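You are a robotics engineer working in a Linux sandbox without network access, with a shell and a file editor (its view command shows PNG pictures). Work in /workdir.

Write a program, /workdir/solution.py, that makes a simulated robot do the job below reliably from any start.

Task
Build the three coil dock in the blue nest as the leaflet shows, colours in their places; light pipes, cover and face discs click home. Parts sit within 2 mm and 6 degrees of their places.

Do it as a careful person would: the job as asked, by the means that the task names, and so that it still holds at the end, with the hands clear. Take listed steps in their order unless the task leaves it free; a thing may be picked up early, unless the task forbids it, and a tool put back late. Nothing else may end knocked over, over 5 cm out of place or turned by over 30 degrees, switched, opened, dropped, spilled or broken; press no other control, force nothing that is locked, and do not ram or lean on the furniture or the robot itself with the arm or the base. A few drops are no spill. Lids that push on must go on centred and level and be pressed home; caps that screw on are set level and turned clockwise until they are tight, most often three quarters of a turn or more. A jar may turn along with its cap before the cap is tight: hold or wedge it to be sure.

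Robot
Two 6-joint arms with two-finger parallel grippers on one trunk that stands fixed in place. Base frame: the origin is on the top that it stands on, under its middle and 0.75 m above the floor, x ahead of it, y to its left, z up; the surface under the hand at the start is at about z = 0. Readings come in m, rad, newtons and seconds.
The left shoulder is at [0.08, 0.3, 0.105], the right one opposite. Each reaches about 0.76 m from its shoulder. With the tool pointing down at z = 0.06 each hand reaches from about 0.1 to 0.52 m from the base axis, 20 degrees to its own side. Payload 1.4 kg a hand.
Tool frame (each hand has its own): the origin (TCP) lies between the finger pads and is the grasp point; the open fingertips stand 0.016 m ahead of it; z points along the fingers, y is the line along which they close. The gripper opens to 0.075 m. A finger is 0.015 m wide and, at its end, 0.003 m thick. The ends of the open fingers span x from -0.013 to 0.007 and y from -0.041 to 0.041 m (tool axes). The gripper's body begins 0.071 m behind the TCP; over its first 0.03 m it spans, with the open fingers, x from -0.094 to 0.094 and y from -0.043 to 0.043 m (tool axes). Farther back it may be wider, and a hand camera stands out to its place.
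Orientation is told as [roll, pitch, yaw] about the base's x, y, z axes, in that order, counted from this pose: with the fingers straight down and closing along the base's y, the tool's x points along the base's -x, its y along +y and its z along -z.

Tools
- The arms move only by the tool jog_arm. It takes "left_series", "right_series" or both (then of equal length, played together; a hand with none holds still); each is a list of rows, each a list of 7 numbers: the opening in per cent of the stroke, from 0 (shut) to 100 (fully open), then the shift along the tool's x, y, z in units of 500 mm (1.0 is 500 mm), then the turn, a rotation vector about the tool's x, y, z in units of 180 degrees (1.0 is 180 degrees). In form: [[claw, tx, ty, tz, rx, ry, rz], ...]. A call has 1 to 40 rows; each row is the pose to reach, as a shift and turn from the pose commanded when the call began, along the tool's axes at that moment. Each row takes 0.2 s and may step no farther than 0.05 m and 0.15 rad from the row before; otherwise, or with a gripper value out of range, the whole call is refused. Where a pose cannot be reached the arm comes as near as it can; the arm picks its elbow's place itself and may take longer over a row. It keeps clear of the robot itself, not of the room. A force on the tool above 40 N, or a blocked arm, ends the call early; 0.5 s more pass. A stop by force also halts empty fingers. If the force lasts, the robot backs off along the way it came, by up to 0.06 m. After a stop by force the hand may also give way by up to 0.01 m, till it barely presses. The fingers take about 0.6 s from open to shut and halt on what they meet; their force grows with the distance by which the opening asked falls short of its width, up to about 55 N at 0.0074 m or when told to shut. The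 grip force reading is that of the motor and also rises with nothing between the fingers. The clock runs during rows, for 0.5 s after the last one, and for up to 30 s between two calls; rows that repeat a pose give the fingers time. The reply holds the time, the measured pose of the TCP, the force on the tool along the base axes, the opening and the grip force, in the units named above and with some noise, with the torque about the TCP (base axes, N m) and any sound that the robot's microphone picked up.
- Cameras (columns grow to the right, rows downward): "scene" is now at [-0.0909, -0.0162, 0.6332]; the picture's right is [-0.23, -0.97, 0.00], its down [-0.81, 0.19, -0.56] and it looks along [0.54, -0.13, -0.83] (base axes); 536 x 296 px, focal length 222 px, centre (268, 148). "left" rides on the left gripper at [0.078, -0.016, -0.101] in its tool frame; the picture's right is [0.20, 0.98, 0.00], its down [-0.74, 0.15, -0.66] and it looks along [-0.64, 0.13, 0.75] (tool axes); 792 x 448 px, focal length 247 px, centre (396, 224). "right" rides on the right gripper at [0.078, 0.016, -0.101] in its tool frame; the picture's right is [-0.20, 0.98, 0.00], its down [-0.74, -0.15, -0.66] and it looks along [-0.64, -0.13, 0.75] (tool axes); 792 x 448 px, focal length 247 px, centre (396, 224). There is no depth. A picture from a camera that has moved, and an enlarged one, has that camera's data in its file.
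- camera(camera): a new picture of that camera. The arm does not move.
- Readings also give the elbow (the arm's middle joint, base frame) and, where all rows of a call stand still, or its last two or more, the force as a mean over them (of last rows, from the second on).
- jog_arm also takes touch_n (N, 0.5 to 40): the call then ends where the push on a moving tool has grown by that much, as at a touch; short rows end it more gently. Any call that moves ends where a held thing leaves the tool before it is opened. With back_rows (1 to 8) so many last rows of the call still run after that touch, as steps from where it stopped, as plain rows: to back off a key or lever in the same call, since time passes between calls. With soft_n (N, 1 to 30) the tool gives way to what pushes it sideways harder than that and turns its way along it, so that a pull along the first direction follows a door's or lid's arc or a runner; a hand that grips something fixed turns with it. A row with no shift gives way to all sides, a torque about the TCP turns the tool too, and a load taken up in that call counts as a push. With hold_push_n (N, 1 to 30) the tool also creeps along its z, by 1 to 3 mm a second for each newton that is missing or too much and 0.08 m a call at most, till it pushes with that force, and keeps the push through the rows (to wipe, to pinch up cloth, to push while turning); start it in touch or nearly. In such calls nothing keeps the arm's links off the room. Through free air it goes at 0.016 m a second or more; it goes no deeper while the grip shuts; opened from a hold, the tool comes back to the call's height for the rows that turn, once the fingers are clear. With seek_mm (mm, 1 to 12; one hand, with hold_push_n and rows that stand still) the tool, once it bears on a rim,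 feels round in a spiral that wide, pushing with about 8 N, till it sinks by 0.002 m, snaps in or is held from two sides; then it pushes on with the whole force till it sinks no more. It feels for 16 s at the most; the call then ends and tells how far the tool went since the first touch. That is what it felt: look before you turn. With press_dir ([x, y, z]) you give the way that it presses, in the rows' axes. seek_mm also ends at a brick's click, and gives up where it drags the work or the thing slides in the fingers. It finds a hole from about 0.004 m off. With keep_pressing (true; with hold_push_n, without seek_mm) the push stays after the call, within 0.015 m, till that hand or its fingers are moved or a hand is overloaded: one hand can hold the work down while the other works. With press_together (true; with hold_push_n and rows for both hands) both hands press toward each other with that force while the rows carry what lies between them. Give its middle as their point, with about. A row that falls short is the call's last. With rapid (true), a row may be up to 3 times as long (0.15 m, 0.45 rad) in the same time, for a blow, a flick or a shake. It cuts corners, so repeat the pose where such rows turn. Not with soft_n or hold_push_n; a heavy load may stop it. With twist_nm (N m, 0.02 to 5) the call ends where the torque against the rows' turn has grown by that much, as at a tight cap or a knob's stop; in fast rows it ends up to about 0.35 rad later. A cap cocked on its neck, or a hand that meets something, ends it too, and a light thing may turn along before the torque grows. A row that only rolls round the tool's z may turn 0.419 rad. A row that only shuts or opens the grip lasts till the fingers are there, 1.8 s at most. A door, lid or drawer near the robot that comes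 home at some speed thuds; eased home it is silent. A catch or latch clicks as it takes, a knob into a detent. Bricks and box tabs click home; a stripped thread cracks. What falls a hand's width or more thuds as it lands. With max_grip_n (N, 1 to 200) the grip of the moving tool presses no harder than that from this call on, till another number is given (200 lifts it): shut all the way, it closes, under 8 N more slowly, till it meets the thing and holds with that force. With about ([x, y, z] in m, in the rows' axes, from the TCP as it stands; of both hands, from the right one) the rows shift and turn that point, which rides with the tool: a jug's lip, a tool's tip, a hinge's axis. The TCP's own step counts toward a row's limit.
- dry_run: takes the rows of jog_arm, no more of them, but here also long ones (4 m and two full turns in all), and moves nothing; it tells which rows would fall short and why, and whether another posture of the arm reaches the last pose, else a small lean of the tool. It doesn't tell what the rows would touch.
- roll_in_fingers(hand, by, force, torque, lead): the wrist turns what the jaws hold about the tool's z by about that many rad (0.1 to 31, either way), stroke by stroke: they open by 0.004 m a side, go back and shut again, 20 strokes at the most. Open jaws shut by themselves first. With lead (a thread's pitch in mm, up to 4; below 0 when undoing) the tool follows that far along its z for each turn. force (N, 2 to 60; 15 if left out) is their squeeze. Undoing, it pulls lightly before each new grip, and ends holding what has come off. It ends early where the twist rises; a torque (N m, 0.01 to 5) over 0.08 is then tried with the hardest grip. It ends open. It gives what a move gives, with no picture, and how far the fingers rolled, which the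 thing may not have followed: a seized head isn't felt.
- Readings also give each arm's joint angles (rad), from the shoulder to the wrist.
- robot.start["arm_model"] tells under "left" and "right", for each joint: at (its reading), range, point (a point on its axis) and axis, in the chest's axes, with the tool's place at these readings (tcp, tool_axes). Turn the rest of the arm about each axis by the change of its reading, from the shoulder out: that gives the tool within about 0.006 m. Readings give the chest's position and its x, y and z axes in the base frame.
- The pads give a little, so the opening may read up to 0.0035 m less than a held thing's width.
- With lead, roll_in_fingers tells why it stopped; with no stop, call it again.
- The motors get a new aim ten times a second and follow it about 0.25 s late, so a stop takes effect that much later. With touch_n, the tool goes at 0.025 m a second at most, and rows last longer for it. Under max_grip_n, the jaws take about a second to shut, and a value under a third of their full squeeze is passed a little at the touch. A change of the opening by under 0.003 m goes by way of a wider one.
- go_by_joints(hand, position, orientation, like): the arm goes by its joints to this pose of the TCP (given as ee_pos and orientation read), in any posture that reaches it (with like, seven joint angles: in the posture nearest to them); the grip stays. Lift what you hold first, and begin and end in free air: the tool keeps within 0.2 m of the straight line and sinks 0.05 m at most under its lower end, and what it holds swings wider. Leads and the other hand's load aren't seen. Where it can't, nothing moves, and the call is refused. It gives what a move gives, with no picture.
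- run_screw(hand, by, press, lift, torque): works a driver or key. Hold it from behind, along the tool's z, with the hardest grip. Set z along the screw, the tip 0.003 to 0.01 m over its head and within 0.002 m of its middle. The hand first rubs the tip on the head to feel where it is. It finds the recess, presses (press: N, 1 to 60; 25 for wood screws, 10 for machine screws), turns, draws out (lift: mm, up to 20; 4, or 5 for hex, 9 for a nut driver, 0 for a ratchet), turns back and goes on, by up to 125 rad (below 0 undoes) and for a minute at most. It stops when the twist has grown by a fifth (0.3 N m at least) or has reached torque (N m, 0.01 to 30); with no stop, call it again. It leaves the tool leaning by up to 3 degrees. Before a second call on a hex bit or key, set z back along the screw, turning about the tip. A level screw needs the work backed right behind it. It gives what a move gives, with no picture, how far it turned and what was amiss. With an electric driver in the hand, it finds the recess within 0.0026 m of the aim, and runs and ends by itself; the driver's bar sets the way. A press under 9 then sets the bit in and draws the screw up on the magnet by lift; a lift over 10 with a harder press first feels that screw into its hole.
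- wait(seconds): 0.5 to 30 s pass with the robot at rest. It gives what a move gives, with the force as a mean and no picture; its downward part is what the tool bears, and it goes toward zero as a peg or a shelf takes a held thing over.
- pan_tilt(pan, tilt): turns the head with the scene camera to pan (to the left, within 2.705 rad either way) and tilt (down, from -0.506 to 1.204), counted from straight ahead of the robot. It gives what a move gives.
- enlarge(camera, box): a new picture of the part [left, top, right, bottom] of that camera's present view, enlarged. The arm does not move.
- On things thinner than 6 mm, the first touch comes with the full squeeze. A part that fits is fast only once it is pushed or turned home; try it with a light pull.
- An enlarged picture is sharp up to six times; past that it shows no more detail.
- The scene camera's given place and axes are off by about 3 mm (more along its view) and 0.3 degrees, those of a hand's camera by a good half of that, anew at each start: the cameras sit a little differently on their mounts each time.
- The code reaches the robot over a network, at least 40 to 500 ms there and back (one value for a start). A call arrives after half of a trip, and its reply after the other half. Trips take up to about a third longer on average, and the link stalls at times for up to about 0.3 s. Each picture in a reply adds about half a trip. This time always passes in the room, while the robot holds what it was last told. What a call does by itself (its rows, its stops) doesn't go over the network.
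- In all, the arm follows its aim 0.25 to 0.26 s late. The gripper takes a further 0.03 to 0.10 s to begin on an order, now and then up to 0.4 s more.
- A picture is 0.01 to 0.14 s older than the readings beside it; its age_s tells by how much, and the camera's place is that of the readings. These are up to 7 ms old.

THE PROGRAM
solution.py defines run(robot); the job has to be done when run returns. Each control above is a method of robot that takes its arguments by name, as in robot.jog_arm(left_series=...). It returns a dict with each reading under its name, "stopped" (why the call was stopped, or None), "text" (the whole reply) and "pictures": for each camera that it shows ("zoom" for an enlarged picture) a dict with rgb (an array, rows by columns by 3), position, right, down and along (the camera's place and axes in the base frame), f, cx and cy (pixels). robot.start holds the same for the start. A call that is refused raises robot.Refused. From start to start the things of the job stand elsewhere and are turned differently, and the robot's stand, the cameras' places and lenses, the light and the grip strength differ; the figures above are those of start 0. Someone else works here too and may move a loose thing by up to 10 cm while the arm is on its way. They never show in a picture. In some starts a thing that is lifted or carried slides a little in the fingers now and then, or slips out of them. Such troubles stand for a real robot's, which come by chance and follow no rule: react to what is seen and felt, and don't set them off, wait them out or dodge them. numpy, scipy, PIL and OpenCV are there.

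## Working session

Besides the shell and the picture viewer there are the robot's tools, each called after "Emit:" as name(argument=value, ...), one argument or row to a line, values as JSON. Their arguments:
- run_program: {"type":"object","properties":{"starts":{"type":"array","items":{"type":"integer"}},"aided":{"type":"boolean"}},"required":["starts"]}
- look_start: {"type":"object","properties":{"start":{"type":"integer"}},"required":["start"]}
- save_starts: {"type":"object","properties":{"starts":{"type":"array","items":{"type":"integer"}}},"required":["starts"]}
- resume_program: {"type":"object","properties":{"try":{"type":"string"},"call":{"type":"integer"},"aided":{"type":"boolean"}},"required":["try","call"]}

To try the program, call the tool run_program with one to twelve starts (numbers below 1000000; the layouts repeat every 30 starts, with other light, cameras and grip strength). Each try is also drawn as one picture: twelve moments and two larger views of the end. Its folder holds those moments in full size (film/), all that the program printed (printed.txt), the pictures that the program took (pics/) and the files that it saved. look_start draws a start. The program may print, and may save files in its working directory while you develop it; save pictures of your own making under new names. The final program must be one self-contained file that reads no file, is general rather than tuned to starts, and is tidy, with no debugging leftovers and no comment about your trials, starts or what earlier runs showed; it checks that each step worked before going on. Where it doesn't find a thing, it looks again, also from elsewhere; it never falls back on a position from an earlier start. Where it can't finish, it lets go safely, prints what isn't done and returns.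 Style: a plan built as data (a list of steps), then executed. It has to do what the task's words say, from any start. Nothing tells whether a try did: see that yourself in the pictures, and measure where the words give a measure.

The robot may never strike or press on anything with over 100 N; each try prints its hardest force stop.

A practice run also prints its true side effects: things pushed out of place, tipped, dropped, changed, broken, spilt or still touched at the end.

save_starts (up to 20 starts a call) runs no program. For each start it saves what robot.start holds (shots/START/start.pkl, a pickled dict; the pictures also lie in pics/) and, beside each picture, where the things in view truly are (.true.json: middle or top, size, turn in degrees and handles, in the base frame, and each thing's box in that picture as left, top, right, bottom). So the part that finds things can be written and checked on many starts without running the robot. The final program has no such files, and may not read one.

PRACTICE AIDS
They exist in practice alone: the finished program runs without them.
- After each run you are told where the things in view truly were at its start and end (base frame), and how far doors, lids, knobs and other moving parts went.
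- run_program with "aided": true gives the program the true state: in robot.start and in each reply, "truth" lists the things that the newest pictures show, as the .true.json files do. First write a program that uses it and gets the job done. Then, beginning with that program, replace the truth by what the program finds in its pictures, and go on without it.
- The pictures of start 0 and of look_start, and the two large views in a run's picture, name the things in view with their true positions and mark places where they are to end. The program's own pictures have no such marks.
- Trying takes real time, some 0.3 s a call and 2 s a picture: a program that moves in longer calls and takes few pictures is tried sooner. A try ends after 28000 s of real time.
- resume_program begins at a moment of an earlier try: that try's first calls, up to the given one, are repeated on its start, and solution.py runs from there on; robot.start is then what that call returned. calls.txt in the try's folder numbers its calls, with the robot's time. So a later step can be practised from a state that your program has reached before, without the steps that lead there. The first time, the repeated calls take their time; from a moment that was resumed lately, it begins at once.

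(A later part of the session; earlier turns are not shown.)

```bash
cd /workdir; cat src/00_head.py src/27_plan.py src/70_scene.py
```

```text
"""Builds the three coil dock in the blue nest, in the order of its leaflet.

The head camera maps the bench. Every grasp and every placing is then aimed with the hand's own
camera, by fitting the known outline of the part, and of what it goes on, to enlarged pictures.
Lengths are in metres, except in the drawings of the parts, which are in millimetres.
"""
import itertools
from collections import Counter, namedtuple
from contextlib import suppress
from dataclasses import dataclass
from functools import lru_cache

import cv2
import numpy as np
from scipy import ndimage
from scipy.spatial import ConvexHull, KDTree
from scipy.spatial.transform import Rotation

MM = 1e-3
DEG = np.pi / 180
UP = np.array([0.0, 0.0, 1.0])


class Trouble(Exception):
    """A step did not work out as it should."""


# ---------------------------------------------------------------- poses

def turn(vector):
    return cv2.Rodrigues(np.asarray(vector, float))[0]


def turn_x(angle):
    return turn([angle, 0, 0])


def turn_y(angle):
    return turn([0, angle, 0])


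def turn_z(angle):
    return turn([0, 0, angle])


def turn_vector(rotation):
    return Rotation.from_matrix(rotation).as_rotvec()


def pose(rotation=None, position=(0, 0, 0)):
    out = np.eye(4)
    out[:3, 3] = position
    if rotation is not None:
        out[:3, :3] = rotation
    return out


def inverse(a):
    return pose(a[:3, :3].T, -a[:3, :3].T @ a[:3, 3])


def apply(a, points):
    return np.asarray(points) @ a[:3, :3].T + a[:3, 3]


def moved(a, step):
    """Pose a after a turn step[:3] and a shift step[3:], both in its own axes."""
    return a @ pose(turn(step[:3]), step[3:])


def step_between(a, b):
    d = inverse(a) @ b
    return np.r_[turn_vector(d[:3, :3]), d[:3, 3]]


def shifted(a, shift):
    return pose(a[:3, :3], a[:3, 3] + shift)


def drawn_back(tool, distance):
    """The tool's pose so far straight up, or back along itself if it leans far."""
    return shifted(tool, distance * (UP if -tool[2, 2] > np.cos(26 * DEG) else -tool[:3, 2]))


def level(x, y, z=0.0, yaw=0.0):
    return pose(turn_z(yaw), (x, y, z))


def yaw_of(a):
    return np.arctan2(a[1, 0], a[0, 0])


def angle_between(u, v):
    return np.arctan2(np.linalg.norm(np.cross(u, v)), np.dot(u, v))


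def wrapped(angle, period=2 * np.pi):
    return (angle + period / 2) % period - period / 2


def skew(v):
    return np.array([[0, -v[2], v[1]], [v[2], 0, -v[0]], [-v[1], v[0], 0]])


def carry_steps(a):
    """Matrix that takes a small step of frame X to the same motion as a step of frame X @ a."""
    back = a[:3, :3].T
    return np.block([[back, np.zeros((3, 3))], [-back @ skew(a[:3, 3]), back]])



# ---------------------------------------------------------------- the parts and the plan

@dataclass(frozen=True)
class Grip:
    """Where the fingers take a part (millimetres), and at what yaws: any, or else those given.

    A flat part on the bench is taken with the fingertips pushed down on the bench. A slender one may
    be taken with the hand rolled to one side (degrees); the closing fingers then tip it into line.
    """
    width: float
    tips: float
    top: float
    x: float = 0.0
    yaws: tuple = ()
    push: float = 0.0
    roll: float = 0.0

    @property
    def middle(self):
        return np.array([self.x, 0, (max(self.tips, 0) + self.top) / 2]) * MM


@dataclass(frozen=True, eq=False)
class Kind:
    """A sort of thing: half its length and width, and its height, in millimetres.

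    Period is the turn that maps it onto itself, zero for round parts. It may lie on a rack of the
    height shelf. Its best grip comes first. Its guides begin at the height entry above its place;
    it is let go at drop. A part that clicks home has spots (along x) on which it may be pressed.
    """
    name: str
    shape: Shape
    looks: tuple
    size: tuple
    period: float = 0.0
    grips: tuple = ()
    entry: float = 0.0
    drop: float = 0.0
    shelf: float = 0.0
    spots: tuple = ()
    squeeze: float = 20.0

    @property
    def long(self):
        return self.size[0] > 100


def circles(z, *radii):
    return np.vstack([circle(radius, z, 10) for radius in radii])


def border(length, width, z):
    return np.vstack([lattice(np.linspace(-length, length, 9), (-width, width), [z]),
                      lattice((-length, length), np.linspace(-width, width, 7), [z])])


def coil(colour, paint, radius):
    looks = (Patch(paint, 0.5, circles(4, 6.2)), Patch(Paint.ORANGE, 0.6, circles(4, radius / 2 + 2.5)),
             Patch(paint, 0.3, circles(4, radius - 1.5)))
    grips = Grip(2 * radius, -1.5, 4), Grip(2 * radius, 0.3, 4, push=3)
    return Kind(colour + " coil", coil_shape(radius), looks, (radius, radius, 4), 0, grips,
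                entry=6.3, drop=2, shelf=15)


def face(colour, paint):
    looks = (Patch(paint, 1, circle(2, 11, 3)), Patch(paint, 0.95, circles(11, 4, 7, 12, 22)),
             lacks(paint, 0.7, circles(8, 33)))
    return Kind(colour + " face disc", face_shape(paint is Paint.BLACK), looks, (26, 26, 11), 0,
                (Grip(52, 4.7, 8),), entry=6, spots=(0,))


WHOLE = 2 * np.pi
ACROSS, ALONG = (0, 180), (90, 270)
LEAFLET = Kind("leaflet", leaflet_shape(), (
    Patch(Paint.WHITE, 0.6, np.array([leaflet_point(y, 8) for y in range(-20, 21, 10)])),
    lacks(Paint.WHITE, 0.6, lattice([-12], range(-200, 201, 50), [0])),
    Patch(Paint.WHITE, 0.7, np.array([leaflet_point(*p) for p in lattice(range(-208, 209, 52), (8, 50, 100))])),
    lacks(Paint.WHITE, 0.6, np.array([leaflet_point(*p) for p in lattice((-226, 226), (10, 40, 70, 100))]))),
    (200, 213, 263), WHOLE)
NEST = Kind("nest", nest_shape(), (
    Patch(Paint.BLUE, 0.1, circles(10, 40)),
    Patch(Paint.BLUE, 0.5, border(134, 40, 10)),
    lacks(Paint.BLUE, 0.8, border(162, 52, 8)),
    Patch(Paint.BLUE, 0.6, lattice([148], range(-25, 26, 10), [10]))),
    (155, 45, 14), WHOLE)
FLOOR = Kind("floor", floor_shape(), (
    Patch(Paint.SLATE, 0.5, circles(8, 15)),
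    Patch(Paint.ORANGE, 0.5, lattice((-123, -112), (-15, 0, 15), [11.6])),
    Patch(Paint.SLATE, 0.6, lattice((-90, -55, -15, 20, 58, 95, 125), (-19, 19), [8])),
    lacks(Paint.SLATE, 0.4, border(143, 37, 3))),
    (135, 29, 32), WHOLE, (Grip(7.8, 16, 30, x=2),), entry=4, shelf=7, squeeze=40)
BOARD = Kind("board", board_shape(), (
    Patch(Paint.GREEN, 0.6, circles(1.6, 14)),
    Patch(Paint.BLACK, 0.3, np.vstack([circle(6, 7.7, 4, x) for x in SOCKETS])),
    Patch(Paint.GREEN, 0.55, border(122, 18, 1.6)),
    lacks(Paint.GREEN, 0.8, border(137, 31, 1.6)),
    Patch(Paint.WHITE, 0, border(14.5, 14.5, 5) + (FAN_PLACE, 0, 0))),
    (130, 24.5, 8), WHOLE, (Grip(49, -5, 1.6, yaws=ACROSS), Grip(14.4, 3.2, 7.7, x=-35)),
    entry=20, shelf=14)
FAN = Kind("fan", fan_shape(), (
    Patch(Paint.ORANGE, 0.7, circle(1.5, 12.5, 4)),
    Patch(Paint.BLACK, 0.7, border(10, 10, 13)),
    lacks(Paint.BLACK, 0.25, border(16, 16, 8))),
    (13, 13, 13), WHOLE / 4, (Grip(26, 6.5, 13, yaws=ACROSS + ALONG),), entry=4.5, squeeze=35)
PIPE = Kind("light pipe", pipe_shape(), (
    Patch(Paint.WHITE, 0.75, circle(1.7, 24, 4)),
    Patch(Paint.GLASS, 0.6, lattice([0], [0], range(4, 15, 2))),
    lacks(Paint.WHITE, 0.5, circles(24, 8.5)),
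    Patch(Paint.BENCH, 0.25, circles(24, 10, 14))),
    (5, 5, 24), 0, (Grip(10, 10, 22), Grip(10, 16, 22), *(Grip(10, 14, 22, roll=roll) for roll in (22, -22))),
    entry=6.1, spots=(0,), squeeze=35)
SINK = Kind("heat sink", sink_shape(), (
    Patch(Paint.WHITE, 0.8, circles(10, 8)),
    lacks(Paint.WHITE, 0.5, circle(1, 10, 4)),
    lacks(Paint.WHITE, 0.6, circles(8, 23))),
    (17, 17, 10), 0, (Grip(34, 3, 10),), entry=18.3)
FERRITE = Kind("ferrite", disc_shape(21.9, 0.2, 1.8, bore=4.35), (
    Patch(Paint.BLACK, 0.9, circles(2, 10)),
    Patch(Paint.BLACK, 0.9, circles(2, 18)),
    lacks(Paint.BLACK, 0.7, circles(2, 26))),
    (22, 22, 2), 0, (Grip(44, -4, 2), Grip(44, 0.3, 2, push=3)), entry=8.3, shelf=15.3)
COVER = Kind("cover", cover_shape(), (
    Patch(Paint.WHITE, 0.4, circles(33, 26)),
    lacks(Paint.WHITE, 0.8, lattice(POSTS, (-10, 10), [33])),
    Patch(Paint.WHITE, 0.8, lattice((-97, -35, 39, 105, 125), (-22, -14, 14, 22), [33])),
    lacks(Paint.SNOW, 0, lattice((-120, -114, -108), range(-15, 16, 5), [33])),
    lacks(Paint.WHITE, 0.3, border(142, 36, 33))),
    (135, 29, 33), WHOLE, (Grip(58, 16, 33, yaws=ACROSS), *(Grip(28.6, 25, 33, x, ALONG) for x in SOCKETS[:2])),
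    entry=11, spots=(-114, 127), squeeze=35)
COILS = coil("blue", Paint.BLUE, 21.4), coil("yellow", Paint.YELLOW, 18), coil("red", Paint.RED, 14.35)
FACES = face("black", Paint.BLACK), face("grey", Paint.GREY), face("pink", Paint.PINK)

# A step puts a part x along the dock from its middle, and z above the nest's plate (millimetres).
Step = namedtuple("Step", "kind x z")
PLAN = [
    Step(FLOOR, 0, 0),
    Step(BOARD, 0, 12.1),
    Step(FAN, FAN_PLACE, 13.7),
    *(Step(PIPE, x, 13.7) for x in SOCKETS),
    *(Step(SINK, x, 13.7) for x in POSTS),
    *(Step(FERRITE, x, 23.7) for x in POSTS),
    *(Step(kind, x, 25.7) for kind, x in zip(COILS, POSTS)),
    Step(COVER, 0, 3),
    *(Step(kind, x, 31) for kind, x in zip(FACES, POSTS)),
]


# ---------------------------------------------------------------- finding and following the things

BENCH_POINTS = lattice(np.arange(0, 0.73, 0.02), np.arange(-0.8, 0.81, 0.02), [0])
HEAD_VIEWS = (0.62, 0.98), (-0.62, 0.98)
SURE, FAIR, LIKELY = 0.84, 0.76, 0.62
DOCK_HEIGHTS, LEANS = (12, 24, 36), np.radians([22, -22, 42, -42])
LOOKALIKES = [(level((middle + shift) * MM, 0, 0, yaw), yaw + abs(shift) / 4)
              for middle, yaw in ((0, 0), (4, np.pi)) for shift in (0, -74, 74)]
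PUSHED = spread_of(1 * DEG, 6 * DEG, 8 * MM, 2 * MM)


def fit_noise(shape, view):
    """How far a fit may be off although it lies on the edges."""
    ray = view[:3, :3].T @ view[:3, 3]
    angle = 0.25 * MM / shape.span()
    noise = spread_of(angle + 0.05 * DEG, angle, 0.1 * MM, 0.1 * MM)
    noise[3:, 3:] += np.outer(ray, ray) * (0.6 * angle + 0.002) ** 2
    return noise


def first_doubt(kind, where, eye, astray):
    """How far a thing may be from where its colours put it; one that is astray may lean on others."""
    tilt, height = {FLOOR: (8, 7), LEAFLET: (1.5, 4), NEST: (0.1, 0.3)}.get(
        kind, (8, 4) if where[2, 2] < 0.99 else (4, 4) if astray else (1.5, 5) if kind.shelf else (0.3, 0.4))
    yaw = 2.5 if kind.period == WHOLE else 12 if kind.period or kind is SINK else 0.1
    spread = spread_of(tilt * DEG, yaw * DEG, (12 if kind is LEAFLET else 2.5) * MM, 0)
    spread[1, 1] = min(spread[1, 1], (3 * DEG) ** 2) if kind.long else spread[1, 1]
    ray = apply(inverse(where), eye)
    spread[3:, 3:] += np.outer(ray, ray) * (height * MM / ray[2]) ** 2
    return spread


@lru_cache
def footprint(kind, margin):
    length, width = np.array(kind.size[:2]) + margin
    return lattice(np.linspace(-length, length, 9 + int(length / 5)), np.linspace(-width, width, 9), [4]) * MM


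class Scene:
    """Knows what lies where, and takes the cameras to where they can see it."""

    def __init__(self, robot):
        self.link, self.belief = Link(robot), Belief()
        self.head = Head(self.link, self.belief)
        self.arms = [Arm(self.link, self.belief, hand) for hand in HANDS]
        self.things, self.fitted, self.hints, self.bare, self.astray = [], [], [], None, set()
        self.room = Room(self.arms, self.things)

    @property
    def dock(self):
        return self.all_of(NEST)[0]

    def all_of(self, kind):
        return [thing for thing in self.things if thing.kind is kind]

    def on_dock(self, place):
        return (np.abs(apply(inverse(self.dock.pose), place[:3, 3])[:2]) < (0.15, 0.045)).all()

    def seat_of(self, step):
        return self.dock.pose @ level(step.x * MM, 0, (NEST_TOP + step.z) * MM)

    def missing(self):
        wanted = Counter([NEST, LEAFLET] + [step.kind for step in PLAN[len(self.fitted):]])
        return wanted - Counter(thing.kind for thing in self.things)

    def forget(self, thing):
        self.things.remove(thing)
        self.belief.forget(thing)

    def lose(self, thing):
        """A thing is not where it was thought to be: it is to be sought, round there first."""
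        self.hints.append((1.0, thing.kind, thing.place[:3, 3] * (1, 1, 0)))
        self.astray.add(thing.kind)
        if thing.holder:
            thing.holder.held = None
        self.forget(thing)

    # ---- moving

    def go(self, arm, tool):
        """Takes an arm through free air to a pose; the other arm makes room first."""
        for other in self.arms:
            if other is not arm:
                self.park(other)
        joints = joints_for(arm.name, tool)
        way = None if joints is None else self.room.way(arm, joints)
        self.room.spurned.append(tool)
        if way is None:
            raise Trouble(f"the {arm.name} arm has no free way")
        arm.travel(way)
        self.room.spurned.pop()

    def park(self, arm):
        if np.abs(arm.joints - PARKED).max() > 0.1:
            way = self.room.way(arm, PARKED)
            if way is None:
                raise Trouble(f"the {arm.name} arm has no free way back")
            arm.travel(way)

    def find_bearings(self, arm):
        """A first look at the nest tells the arm how far its readings are off."""
        if not arm.oriented:
            points = apply(self.dock.pose, lattice((0, -0.08, 0.08), [0], [0]))
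            tool = next((tool for point in points if (tool := self.room.lookout(arm, point)) is not None), None)
            if tool is not None:
                self.go(arm, tool)
            if tool is None or not self.sight(arm, [arm.picture()], self.dock):
                raise Trouble(f"the {arm.name} hand does not see the nest")
            arm.oriented = True

    def watch(self, point):
        """Takes the nearer hand that can do so to where it sees a point. Gives that arm, or None."""
        for arm in sorted(self.arms, key=lambda arm: np.linalg.norm(column(arm.name) - point)):
            if (tool := self.room.lookout(arm, point)) is not None:
                self.find_bearings(arm)
                self.go(arm, tool)
                return arm
        return None

    # ---- looking

    def blinds(self, eye):
        """The parts of the robot that may stand in the eye's way, as (shape, pose) pairs."""
        balls, fingers = [], []
        for arm in self.arms:
            links = arm_balls(arm.name, arm.joints)[1]
            balls += [links[:9] * (1, 1, 1, 0.8), np.r_[column(arm.name) / (1, 1, 2), 0.04]]
            if arm is eye:
                fingers = [(finger_solids(arm.read("gripper_width") / 2 / MM), arm.tool)]
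            else:
                balls += [links[9:], placed_balls(arm.tool, hand_balls(arm, STROKE))]
        return [(Balls(np.vstack(balls)), np.eye(4))] + fingers

    def fitter(self, eye, pictures, thing):
        """A fitter that knows what may stand between the eye and the thing."""
        camera = eye.camera
        solids = [(t.shape, t.place) for t in self.things if t is not thing] + self.blinds(eye)
        points = apply(thing.place, np.vstack(thing.shape.edges)[::3, :3])
        blinds = [(shape, inverse(camera) @ where) for shape, where in solids if shape.hides(
            apply(inverse(where), points), apply(inverse(where), camera[:3, 3]), 8 * MM).any()]
        return Fitter(pictures, thing.shape, blinds)

    def expect(self, eye, thing):
        """Where the eye should see a thing, the errors that bear on that, and their spread."""
        view = inverse(eye.camera) @ thing.place
        terms = [(thing, np.eye(6))] + ([] if thing.holder else [(eye, eye.pull(thing.place))])
        return view, terms, self.belief.spread_of(terms) + fit_noise(thing.shape, view)

    def sight(self, eye, pictures, thing, doubt=None, least=0.55, gain=0.1):
        """Fits a thing where it is expected, or within the doubt if that gains enough, and learns from it."""
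        view, terms, spread = self.expect(eye, thing)
        fitter = self.fitter(eye, pictures, thing)
        fit = fitter.locate(view, spread)
        if doubt is not None and fit.support < 1 - 1.5 * gain:
            wider = fitter.locate(view, spread + doubt)
            if wider.support > max(fit.support + gain, 0.72) and wider.count >= 15:
                self.belief.loosen(thing, doubt)
                fit, spread = wider, spread + doubt
        if fit.support < least or fit.count < 15:
            return None
        self.belief.learn(terms, spread, fit)
        return fit

    def look(self, arm, thing, margin, doubt=None, **demands):
        """Fits a thing in a picture with so much room round it; failing that, in a wider one."""
        for room in (margin, 2 * margin + 5 * MM):
            picture = arm.picture(apply(thing.place, thing.shape.corners(room)))
            if fit := self.sight(arm, [picture], thing, doubt, **demands):
                return fit
        return None

    def tell_ends(self, arm, thing):
        """A long part looks much the same end for end, or one post along: takes what fits best."""
        view, _, spread = self.expect(arm, thing)
        fitter = self.fitter(arm, [arm.picture()], thing)
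        fits = [fitter.locate(view @ other, spread + PUSHED / 16) for other, _ in LOOKALIKES]
        if best := np.argmax([fit.count * (fit.support - 0.6) - handicap
                              for fit, (_, handicap) in zip(fits, LOOKALIKES)]):
            thing.pose = arm.camera @ fits[best].pose
            self.belief.renew(thing, PUSHED / 9)

    # ---- searching

    def vacant(self, eye, kind, where):
        """Whether a thing could lie there: nothing known is in its place or in front of it,
        and no other of its kind, loose or fitted, is in line with it.
        """
        height, camera = kind.size[2] * MM * UP, eye.camera[:3, 3]
        top = where[:3, 3] + height
        if STAND.distances(top[None])[0] < -2 * MM:
            return False
        for place in [t.place for t in self.all_of(kind)] + [self.seat_of(s) for s in self.fitted if s.kind is kind]:
            ray = place[:3, 3] + height - camera
            if angle_between(top - camera, ray) * np.linalg.norm(ray) < 0.7 * max(kind.size[1:]) * MM:
                return False
        for thing in self.things:
            spot, origin = apply(inverse(thing.place), [top, camera])
            reach = np.maximum(np.array(thing.kind.size[:2]) + 4, 25) * MM
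            beneath = thing.kind is not LEAFLET and (np.abs(spot[:2]) < reach).all()
            if thing.shape.hides(spot[None], origin, 3 * MM)[0] or beneath and thing.kind is not NEST:
                return False
        return True

    def places(self, eye, chart, kind):
        """Where the colours suggest a thing. One that is astray may lie on the bench or the dock, or lean."""
        postures = {(kind.shelf, 0)}
        if kind in self.astray:
            postures |= {(height, 0) for height in (0, *DOCK_HEIGHTS)} | {(0, lean) for lean in LEANS}
        for height, lean in sorted(postures):
            lift, tilt = kind.size[1] * abs(np.sin(lean)) * UP, turn_x(lean)
            looks = [patch._replace(points=(patch.points @ tilt.T if k else patch.points) + lift)
                     for k, patch in enumerate(kind.looks)]
            places = (where @ pose(tilt, lift * MM)
                      for where in chart.search(looks, WHOLE if lean else kind.period, height * MM))
            places = (where for where in places
                      if self.vacant(eye, kind, where) and (height not in DOCK_HEIGHTS or self.on_dock(where)))
            yield from itertools.islice(places, 3 if kind.long or lean else 8)

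    def try_out(self, eye, pictures, kind, where):
        """How well the outline of a thing of that kind fits near there, and how much of it shows.

        A part may hide the nest's orange mark. The leaflet has that end on the left, which then decides.
        """
        thing = Thing(kind, where)
        self.belief.renew(thing, first_doubt(kind, where, eye.camera[:3, 3], kind in self.astray))
        view, _, spread = self.expect(eye, thing)
        self.belief.forget(thing)
        fit = self.fitter(eye, pictures, thing).locate(view, spread)
        shown = fit.count / len(kind.shape.samples(inverse(fit.pose)[:3, 3]))
        handicap = 0.15 if kind is NEST and where[1, 0] > 0 else 0
        return fit.support - (0.2 if kind is LEAFLET else 0.4) * max(0.0, 0.85 - shown) - handicap

    def admit(self, eye, pictures, kind, where):
        thing = Thing(kind, where)
        slide = np.diag([0, 0, 1, 1, 1, 0]) @ -eye.pull(where)
        self.belief.renew(thing, first_doubt(kind, where, eye.camera[:3, 3], kind in self.astray), [(eye, slide)])
        self.things.append(thing)
        if not self.sight(eye, pictures, thing, least=FAIR if kind.grips else LIKELY):
            self.forget(thing)

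    def scan(self, eye, points):
        """Looks round the points for missing things, big ones first.

        What the head sees doubtfully, or at an unknown height, becomes a hint for the hands.
        """
        pictures = eye.tiles(points)
        if self.all_of(NEST):
            self.sight(eye, pictures, self.dock, least=0.7)
        chart = Chart(pictures, eye.camera)
        for kinds in ([NEST, LEAFLET], [FLOOR, BOARD, COVER], [kind for kind in self.missing() if not kind.long]):
            trials = [(self.try_out(eye, pictures, kind, where), kind, where)
                      for kind in filter(self.missing().get, kinds) for where in self.places(eye, chart, kind)]
            for merit, kind, where in sorted(trials, key=lambda trial: -trial[0]):
                if merit > LIKELY and self.missing()[kind] and self.vacant(eye, kind, where):
                    if eye is self.head and kind.grips and (merit < SURE or kind in self.astray and not kind.long):
                        self.hints.append((merit, kind, where[:3, 3]))
                    elif merit > FAIR or not kind.grips:
                        self.admit(eye, pictures, kind, where)
        return chart

    def overlooked(self, eye, points):
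        """Which of the points are out of the eye's sight: too far aside, or behind the robot or a part."""
        camera = eye.camera
        local = apply(inverse(camera), points)
        missed = ~eye.lens.inside(eye.lens.project(local), 8) | (np.linalg.norm(local, axis=1) > 2.2 * camera[2, 3])
        for shape, where in self.blinds(eye) + [(t.shape, t.place) for t in self.all_of(COVER) + self.all_of(NEST)]:
            missed |= shape.hides(apply(inverse(where), points), apply(inverse(where), camera[:3, 3]), 8 * MM)
        return missed

    def visit(self, point):
        """Scans round a point with a hand's camera. Gives that arm, or None."""
        if arm := self.watch(point):
            self.scan(arm, BENCH_POINTS[np.linalg.norm(BENCH_POINTS - point, axis=1) < 0.19])
        return arm

    def follow_hints(self, hints):
        visited = []
        for _, kind, point in hints:
            if self.missing()[kind] and all(np.linalg.norm(point - other) > 0.06 for other in visited):
                visited.append(point)
                self.visit(point)

    def comb(self, needed, points):
        """Takes the hands' cameras over the free ones of the points, big patches first, until a kind is found."""
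        random = np.random.default_rng(self.link.calls)
        points = points[self.room.gaps(np.c_[points + 20 * MM * UP, np.full(len(points), 16 * MM)]) > 0]
        while self.missing()[needed] and len(points):
            crowds = KDTree(points).query_ball_point(points, 0.08, return_length=True)
            if crowds.max() < 4:
                break
            point = points[np.argmax(crowds * random.uniform(0.8, 1, len(points)))]
            apart, arm = np.linalg.norm(points - point, axis=1), self.visit(point)
            points = points[(apart > 0.03) & ((apart > 0.17) | self.overlooked(arm, points)) if arm else apart > 0.05]

    def survey(self, needed):
        """Seeks what is missing: round where it was lost, with the head, and with the hands again.

        Only for the kind that is needed now do the hands go over the bench, first where the head cannot see.
        """
        hints, self.hints = self.hints[::-1], []
        self.follow_hints(hints)
        if not self.missing()[needed] and self.bare is not None:
            return
        for arm in self.arms:
            self.park(arm)
        self.bare, unseen, nudge = False, True, np.random.default_rng(self.link.calls).uniform(-0.04, 0.04, 2)
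        for view in HEAD_VIEWS:
            self.head.turn_to(*(view + nudge))
            self.bare = self.bare | self.scan(self.head, BENCH_POINTS).mask(Paint.BENCH)
            unseen = unseen & self.overlooked(self.head, BENCH_POINTS)
        if not (self.all_of(NEST) and self.all_of(LEAFLET)):
            raise Trouble("the nest and its leaflet are not found")
        if len(self.room.fixtures) == 1:
            self.room.fence(*Chart.extent(self.bare))
        hints, self.hints = sorted(self.hints, key=lambda hint: -hint[0]), []
        self.follow_hints(hints)
        self.comb(needed, BENCH_POINTS[unseen])
        self.comb(needed, BENCH_POINTS[unseen | self.bare[Chart.cells(*BENCH_POINTS.T[:2])]])
        self.uncover()

    def uncover(self):
        """What loose parts hide of the bench is bare as well, for the time when they are gone."""
        eye, bare = self.head.camera[:3, 3], ndimage.binary_closing(self.bare, iterations=2).astype(np.uint8)
        for thing in self.things:
            if thing.kind.grips and thing.pose[2, 3] < 5 * MM:
                rays = apply(thing.pose, thing.shape.corners(4 * MM)) - eye
                rows, columns = Chart.cells(*(eye - rays * eye[2] / rays[:, 2:]).T[:2])
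                cv2.fillConvexPoly(bare, cv2.convexHull(np.int32(np.c_[columns, rows])), 1)
        self.bare = bare > 0

    def is_free(self, kind, where, margin, share=1.0, ignore=()):
        """Whether so much of the bench is bare under a part and a margin (millimetres), with nothing on it."""
        points = apply(where, footprint(kind, margin))
        return (self.bare[Chart.cells(*points.T[:2])].mean() >= share
                and self.room.gaps(np.c_[points, np.zeros(len(points))], ignore, -np.inf).min() > 0)

    def free_spots(self, kind, near):
        """Poses on bare bench with room round a part: roomy ones first, and those near a point."""
        yaws, cramped = np.arange(0, kind.period or 0.1, 30 * DEG), []
        spots = lattice(np.arange(0.12, 0.5, 0.04), np.arange(-0.4, 0.41, 0.04), yaws)
        for x, y, yaw in spots[np.argsort(np.linalg.norm(spots[:, :2] - near[:2], axis=1), kind="stable")]:
            if self.is_free(kind, where := level(x, y, 0, yaw), 7):
                if self.is_free(kind, where, 22, 0.93):
                    yield where
                else:
                    cramped.append(where)
        yield from cramped
```

```bash
cd /workdir; cat src/80_work.py
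```

```text
# ---------------------------------------------------------------- the work

ATTEMPTS = 8
HANDY = 6
PUSHES = 3, 5, 7, 9
FLUSH, DRAG = 1.5 * MM, 45 * MM
SEATED = spread_of(0.7 * DEG, 0.7 * DEG, 0.4 * MM, 0.7 * MM)
UNSEATED = spread_of(6 * DEG, 3 * DEG, 2 * MM, 4 * MM)
SLID = np.diag(np.square([1 * DEG, 7 * DEG, 3 * DEG, 3 * MM, 0.5 * MM, 3 * MM]))


def misfit(kind, seat, place):
    """How far a part is from its seat at its worst end: sideways, and in height."""
    step = step_between(twin(seat, place, kind.period), place)
    length, width = np.array(kind.size[:2]) * MM
    return (np.linalg.norm(step[3:5]) + abs(step[2]) * length,
            abs(step[5]) + np.hypot(step[0] * width, step[1] * length))


def overhang(arm):
    """How far the hand reaches below the foot of the part that it holds."""
    balls = placed_balls(inverse(arm.held.pose), hand_balls(arm, arm.grip.width * MM))
    return max(0, (balls[:, 3] - balls[:, 2]).max())


class Builder(Scene):
    """Carries out the steps of the plan."""

    def __init__(self, robot):
        super().__init__(robot)
        self.clicking, self.unheard = [], []

    @property
    def all_clicked(self):
        """Whether every clicking part up to the present step has been heard to go home and stay."""
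        return self.link.clicks >= len(self.clicking)

    # ---- taking and leaving a part

    def see_held(self, arm, pictures=None):
        """Finds out how the part lies in the fingers; it may have slid."""
        thing = arm.held
        carry = carry_steps(thing.pose)
        doubt = carry @ SLID @ carry.T
        if not (pictures and self.sight(arm, pictures, thing, doubt)
                or self.look(arm, thing, 4 * MM, doubt) or self.look(arm, thing, 12 * MM, 5 * doubt)):
            raise Trouble(f"the {thing.kind.name} is not seen in the fingers")

    def approach(self, carry):
        """Brings the open hand over a part and looks. Tells whether it lies as the plan had it."""
        arm, thing, kind = carry.arm, carry.thing, carry.thing.kind
        self.find_bearings(arm)
        arm.opening = min(STROKE, carry.grip.width * MM + 2 * SPARE + 0.02)
        self.go(arm, drawn_back(carry.source @ carry.grasp, hover_of(thing, carry.grip)))
        if not self.look(arm, thing, 15 * MM, PUSHED, least=0.7):
            self.lose(thing)
            raise Trouble(f"the {kind.name} is not where it was seen")
        if kind.long:
            self.tell_ends(arm, thing)
        off = step_between(carry.source, twin(thing.pose, carry.source, kind.period))
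        return np.abs(off[:3]).max() < 4 * DEG and np.abs(off[3:]).max() < 12 * MM

    def take(self, carry):
        arm, grip, thing, kind = carry.arm, carry.grip, carry.thing, carry.thing.kind
        hover, opening = hover_of(thing, grip), min(STROKE, grip.width * MM + 2 * SPARE)

        def tool_at(height):
            return drawn_back(twin(thing.pose, carry.source, kind.period) @ carry.grasp, height)

        arm.opening = opening
        for height, margin in ((hover - 17 * MM, 5 * MM), (1.5 * MM if grip.push else 0, 3 * MM)):
            arm.line(tool_at(height), 5 * MM)
            if not self.look(arm, thing, margin):
                self.lose(thing)
                raise Trouble(f"the {kind.name} has moved")
        for tolerance in (1.2 * MM, 2 * MM, 2 * MM):
            if not grip.push and np.linalg.norm((arm.tool - tool_at(0))[:3, 3] * (1, 1, 1.3)) > tolerance:
                arm.line(tool_at(0))
        if grip.push:
            arm.line(tool_at(0), free=False, push=grip.push)
        if (arm.tool - tool_at(0))[2, 3] > max(2.5, 0.3 * (grip.top - grip.tips)) * MM:
            raise Trouble(f"the fingers do not get down beside the {kind.name}")
        arm.set_opening(0, max_grip_n=kind.squeeze)
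        if not arm.closed_on(grip):
            arm.set_opening(opening)
            self.belief.loosen(thing, PUSHED / 4)
            raise Trouble(f"the fingers did not close on the {kind.name}")
        self.attach(arm, thing, grip)
        arm.rise(hover)
        self.see_held(arm)

    def attach(self, arm, thing, grip):
        """The part now rides with the tool, centred and squared by the fingers."""
        terms = [(thing, np.eye(6)), (arm, arm.pull(thing.pose))]
        held = inverse(rolled(inverse(thing.pose) @ arm.tool, grip, -1))
        held[1, 3] -= apply(held, grip.middle)[1]
        thing.pose, thing.holder, arm.held, arm.grip = held, arm, thing, grip
        self.belief.renew(thing, spread_of(1 * DEG, 1.5 * DEG, 0.6 * MM, 0.4 * MM), terms)

    def let_go(self, arm):
        """Opens the fingers a little and lifts them over the part."""
        thing, place = arm.held, arm.held.place
        self.belief.renew(thing, spread_of(1 * DEG, 1 * DEG, 1 * MM, 1 * MM),
                          [(thing, np.eye(6)), (arm, -arm.pull(place))])
        thing.pose, thing.holder, arm.held = place, None, None
        arm.set_opening(arm.grip.width * MM + 8 * MM)
        arm.rise(hover_of(thing, arm.grip) - 6 * MM)

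    def set_down(self, arm, tool):
        """Stands the part on the bench, about where it would be with the tool in that pose."""
        def landing():
            place = tool @ arm.held.pose
            return level(*place[:2, 3], overhang(arm), yaw_of(place)) @ inverse(arm.held.pose)

        self.go(arm, drawn_back(landing(), 20 * MM))
        with suppress(Trouble):
            self.see_held(arm)
        arm.line(landing(), 3 * MM, free=False, push=4)
        self.let_go(arm)

    def set_aside(self, arm):
        """Stands the part on a free spot of the bench that the arm can reach as it holds it."""
        thing, grasp, options = arm.held, inverse(arm.held.pose), []
        for spot in self.free_spots(thing.kind, thing.place[:3, 3]):
            for yaw in np.arange(0, WHOLE, thing.kind.period or 15 * DEG):
                frame = spot @ level(0, 0, overhang(arm) + MM, yaw)
                options.append((self.room.stance_cost(arm, thing, frame, arm.grip, grasp, 25 * MM), frame))
            if min(cost for cost, _ in options) < 4:
                break
        cost, frame = min(options, key=lambda option: option[0], default=(np.inf, None))
        if cost == np.inf:
            raise Trouble(f"there is no room to put the {thing.kind.name} down")
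        self.set_down(arm, frame @ grasp)

    def plan_drag(self, thing):
        """A way to draw a flat part a little toward the dock over free bench, or None."""
        kind, spots = thing.kind, np.vstack([np.zeros(3), circle(0.6 * MM, 0, 8) * thing.kind.size])
        touches = self.room.touches(thing, thing.pose, spots, PITCHES, (0, 20, -20))
        for shift in sorted(circle(DRAG, 0), key=lambda shift: shift @ (thing.pose - self.dock.pose)[:3, 3]):
            frames = [shifted(thing.pose, share * shift) for share in (0.5, 1)]
            for touch in touches if all(self.is_free(kind, frame, 0, 0.85, [thing]) for frame in frames) else ():
                if all(self.room.stance_cost(touch.arm, thing, frame, touch.grip, touch.grasp, 25 * MM) < np.inf
                       for frame in frames):
                    return touch._replace(target=frames[-1])
        return None

    def drag(self, carry):
        """Slides a part over the bench, with the shut fingers pressed on its top."""
        arm, thing, shift = carry.arm, carry.thing, (carry.target - carry.source)[:3, 3]
        self.find_bearings(arm)
        arm.opening = 0
        self.go(arm, drawn_back(carry.source @ carry.grasp, 25 * MM))
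        self.look(arm, thing, 15 * MM, PUSHED)
        tool = twin(thing.pose, carry.source, thing.kind.period) @ carry.grasp
        arm.line(tool, 3 * MM, free=False, push=5)
        if np.linalg.norm((arm.tool - tool)[:3, 3]) > 6 * MM:
            raise Trouble(f"the fingers do not get on to the {thing.kind.name}")
        arm.line(shifted(arm.tool, shift), 3 * MM, free=False, push=5, bearing=True)
        arm.rise(25 * MM)
        thing.pose = shifted(thing.pose, 0.7 * shift)
        self.belief.loosen(thing, PUSHED)
        if not self.look(arm, thing, 25 * MM, 4 * PUSHED, least=0.7):
            self.lose(thing)

    def draw_out(self, things):
        """Looks again at parts that no arm can take, and drags one that is truly there into the open."""
        for thing in things:
            arm = self.watch(thing.pose[:3, 3])
            if not (arm and self.look(arm, thing, 15 * MM, PUSHED, least=0.7)):
                self.lose(thing)
            elif thing.kind not in (FLOOR, BOARD, PIPE) and (carry := self.plan_drag(thing)):
                self.drag(carry)
                return

    # ---- bringing a part to its seat

    def clearance(self, step):
        """How high over its seat a part is clear of its guides and of the dock."""
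        over_all = self.dock.shape.bounds[1, 2] - (NEST_TOP + step.z) * MM
        return max(step.kind.entry * MM, over_all if step.kind.long else 0)

    def relay(self, thing, target, rise, yaw_step=15):
        """A carry to a spot on the bench from which a part can be brought on to the target."""
        options, tried = [], []
        if self.room.carry(thing, thing.pose, thing.pose, 25 * MM, PITCHES, yaw_step) is None:
            return None
        for spot in self.free_spots(thing.kind, 0.6 * target[:3, 3] + 0.4 * thing.pose[:3, 3]):
            if any(np.abs(step_between(spot, other) / np.repeat([0.4, 0.06], 3)).max() < 1 for other in tried):
                continue
            tried.append(spot)
            first = self.room.carry(thing, thing.pose, spot, 25 * MM, PITCHES, yaw_step)
            onward = first and self.room.carry(thing, spot, target, rise)
            if onward:
                options.append(first._replace(cost=first.cost + onward.cost + 2))
            if len(options) > 2 or len(tried) > 40:
                break
        return cheapest(options)

    def choose(self, things, target, rise):
        """The best carry of one of the things: to the bench, if none to the target is handy."""
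        best = cheapest(self.room.carry(thing, thing.pose, target, rise) for thing in things)
        for thing in things:
            if best is None or best.cost > HANDY:
                best = cheapest([best, self.relay(thing, target, rise)])
        return best or cheapest(self.relay(thing, target, rise, yaw_step=5) for thing in things)

    def fetch(self, step):
        """Takes up a part for the step, and gives the carry that brings it to its seat."""
        kind, target = step.kind, above(self.seat_of(step), step.kind.drop * MM)
        rise = self.clearance(step) + 14 * MM
        if self.missing()[kind]:
            self.survey(kind)
        things = [thing for thing in self.all_of(kind) if self.on_dock(thing.pose)] or self.all_of(kind)
        for _ in range(5):
            if (carry := self.choose(things, target, rise)) is None:
                self.draw_out(things)
                raise Trouble(f"no {kind.name} lay where an arm could take it")
            things = [carry.thing]
            if self.approach(carry):
                self.take(carry)
                if self.on_dock(carry.target):
                    return carry
                self.set_down(carry.arm, carry.target @ carry.grasp)
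        raise Trouble(f"the {kind.name} does not lie still")

    # ---- seating a part

    def see_dock(self, arm):
        """One picture of the dock, and of the part in the hand, to learn where the dock is."""
        length = np.linspace(-0.155, 0.155, 32)
        points = apply(self.dock.pose, [(x, y, 0.015) for x in length for y in (-0.045, 0.045)])
        local = apply(inverse(arm.camera), points)
        shown = (local[:, 2] > 0.05) & (np.abs(local[:, :2]) < local[:, 2:] * (0.95, 0.55)).all(1)
        hidden = arm.held and arm.held.kind.long
        for _ in range(2):
            pictures = [arm.picture(None if hidden else np.vstack([points[shown], arm.tool[:3, 3]]))]
            if self.sight(arm, pictures, self.dock):
                return pictures
        raise Trouble("the dock is not seen clearly")

    def insert(self, step, carry, nudge):
        """Lines the part up over its seat and lowers it in, with a nudge. Tells whether it is home."""
        arm, thing, kind = carry.arm, carry.thing, step.kind
        clear, drop = self.clearance(step), kind.drop * MM

        def seat():
            return twin(self.seat_of(step), carry.target @ carry.grasp @ thing.pose, kind.period)

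        def tool_at(height):
            return above(seat(), height) @ inverse(thing.pose)

        def look():
            self.see_held(arm, self.see_dock(arm))
            return misfit(kind, seat(), thing.place)

        if thing.place[2, 3] > seat()[2, 3] + clear + 8 * MM or not self.on_dock(thing.place):
            if kind in (BOARD, COVER):
                self.peep(arm, tool_at(clear + 14 * MM))
            self.go(arm, tool_at(clear + 14 * MM))
            look()
        arm.line(tool_at(clear + 4 * MM), 4 * MM)
        for turn_of in range(5):
            if look()[0] < 0.6 * MM + 0.002 * kind.size[0] * MM and (turn_of or clear <= kind.entry * MM):
                break
            arm.line(tool_at((kind.entry + 3) * MM), 4 * MM)
        depth, clicks = max(drop, min(kind.entry - 5, 0.55 * kind.entry) * MM), self.link.clicks
        arm.line(shifted(tool_at(depth), nudge), 2 * MM, free=False)
        if depth > drop + 3 * MM and look()[1] > (depth + kind.entry * MM) / 2:
            return False
        for push in PUSHES if kind.spots else [0 if drop else 3]:
            if self.link.clicks <= clicks:
                arm.line(shifted(tool_at(drop), nudge), 3 * MM, free=False, push=push)
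        if self.link.clicks > clicks:
            return True
        aside, high = look()
        return (aside < (2.5 if kind.spots or kind.long else 1.7) * MM
                and high < drop + (4 if kind.spots or kind.entry > 8 else 2.2) * MM)

    def peep(self, arm, tool):
        """Stops beside the dock on the way in, while the part in the hand does not yet hide it."""
        for side in sorted((-1, 1), key=lambda side: side * tool[:3, 1] @ self.dock.pose[:3, 1] * SIDE[arm.name]):
            beside = shifted(tool, side * 0.06 * self.dock.pose[:3, 1])
            if self.room.reach(arm, beside) is not None:
                self.go(arm, beside)
                self.see_dock(arm)
                return

    def press(self, step, x):
        """Presses lightly with the shut fingers on a spot of a part in the dock, until it clicks."""
        kind, seat = step.kind, self.seat_of(step)
        thing = next((thing for thing in self.all_of(kind) if self.on_dock(thing.pose)), Thing(kind, seat))
        if touch := cheapest(self.room.touches(thing, seat, [(x * MM, 0)])):
            arm, grasp = touch.arm, touch.grasp
            self.find_bearings(arm)
            arm.opening = 0
            self.go(arm, above(seat, 15 * MM) @ grasp)
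            self.see_dock(arm)
            arm.line(above(self.seat_of(step), 4 * MM) @ grasp, 4 * MM)
            for push in PUSHES:
                if not self.all_clicked:
                    arm.line(self.seat_of(step) @ grasp, 2 * MM, free=False, push=push)
            arm.rise(25 * MM)

    def secure(self, step, thing):
        """While a click is owing, presses on the clicking parts, the newest first."""
        for earlier in 2 * self.clicking[::-1]:
            for x in earlier.kind.spots:
                if not self.all_clicked:
                    self.press(earlier, x)
        if not self.all_clicked:
            arm = self.watch(thing.pose[:3, 3])
            if step.kind.spots and not (arm and self.check(arm, step, thing) < FLUSH):
                raise Trouble(f"the {step.kind.name} has not clicked home")
            self.unheard.append(step.kind.name)
            self.link.clicks = len(self.clicking)

    def check(self, arm, step, thing, least=0.55):
        """Makes sure by eye that the part lies in its seat. Gives how high it stands."""
        kind = thing.kind
        thing.pose = twin(self.seat_of(step), thing.pose, kind.period)
        self.belief.renew(thing, SEATED, [(self.dock, carry_steps(inverse(self.dock.pose) @ thing.pose))])
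        self.see_dock(arm)
        if not self.look(arm, thing, 5 * MM, UNSEATED, least=least, gain=0.03):
            self.lose(thing)
            raise Trouble(f"the {kind.name} is not seen in its place")
        aside, high = misfit(kind, self.seat_of(step), thing.pose)
        limit = (4 if kind.spots else 2.2 + 0.008 * kind.size[0]) * MM
        if not (kind.spots and self.all_clicked) and (aside > 2 * MM or high > limit):
            raise Trouble(f"the {kind.name} does not sit right")
        return high

    def review(self, step):
        """After trouble at the dock: the part, if a fresh look finds it in its seat after all."""
        kind, seat = step.kind, self.seat_of(step)
        things = [thing for thing in self.all_of(kind) if misfit(kind, seat, thing.pose)[0] < 0.02]
        lost = any(k is kind and np.linalg.norm(point - seat[:3, 3]) < 0.08 for _, k, point in self.hints)
        if not (things or lost) or not (arm := self.watch(seat[:3, 3])):
            return None
        if not things:
            things = [Thing(kind, seat)]
            self.things += things
        try:
            high = self.check(arm, step, things[0], FAIR)
        except Trouble:
            return None
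        return things[0] if high < FLUSH or self.all_clicked else None

    def place(self, step):
        """Brings a part and seats it. If it catches, it is nudged toward its seat the next time."""
        carry, nudge = self.fetch(step), np.zeros(3)
        for _ in range(2):
            if self.insert(step, carry, nudge):
                self.let_go(carry.arm)
                self.check(carry.arm, step, carry.thing)
                return carry.thing
            nudge = np.clip(0.6 * (self.seat_of(step) - carry.thing.place)[:3, 3] * (1, 1, 0), -MM, MM)
        raise Trouble(f"the {step.kind.name} does not go in")

    def fit(self, step):
        """Does one step of the plan. The part then counts as a piece of the dock."""
        self.clicking = [earlier for earlier in PLAN[:PLAN.index(step) + 1] if earlier.kind.spots]
        thing = self.review(step) or self.place(step)
        for arm in self.arms:
            if (lacking := self.dock.shape.bounds[1, 2] + 0.025 - arm.tool[2, 3]) > 0:
                arm.rise(lacking)
        self.secure(step, thing)
        self.forget(thing)
        self.fitted.append(step)
        self.room.spurned.clear()
        self.dock.shape.add(thing.shape, step.x, NEST_TOP + step.z, edges=step.kind is not SINK)

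    # ---- going through the plan

    def recover(self):
        """After some trouble, gets both hands clear and empty."""
        self.link.call("wait", seconds=0.5)
        for arm in self.arms:
            if arm.held and not arm.closed_on(arm.grip):
                self.lose(arm.held)
                arm.set_opening(arm.grip.width * MM + SPARE)
            if arm.tool[2, 3] < 0.12:
                self.room.spurned.append(arm.tool)
                arm.rise(30 * MM)
            if arm.held:
                self.set_aside(arm)

    def persist(self, job, *arguments):
        """Does a job, beginning it again after any trouble."""
        for attempt in range(ATTEMPTS):
            try:
                if attempt:
                    self.recover()
                return job(*arguments)
            except Trouble as trouble:
                print(f"Trouble: {trouble}.")
        raise Trouble(f"gave up after {ATTEMPTS} attempts")

    def prepare(self):
        for arm in self.arms:
            if not arm.calibrated and not arm.calibrate():
                raise Trouble(f"the {arm.name} hand's camera does not see its fingers")
        self.survey(PLAN[0].kind)
        self.dock.shape = nest_shape()

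    def withdraw(self):
        self.recover()
        for arm in self.arms:
            self.park(arm)


def run(robot):
    builder = Builder(robot)
    try:
        builder.persist(builder.prepare)
        for step in PLAN:
            builder.persist(builder.fit, step)
    except Trouble as trouble:
        print(f"Stopped: {trouble}.")
    try:
        builder.persist(builder.withdraw)
    except Trouble:
        print("The hands could not be withdrawn.")
    if builder.unheard:
        print(f"A click stayed owing after the {', '.join(builder.unheard)}: a part may be loose.")
    left = ", ".join(step.kind.name for step in PLAN[len(builder.fitted):])
    print(f"Not fitted: {left}." if left else "All parts are fitted.")
```

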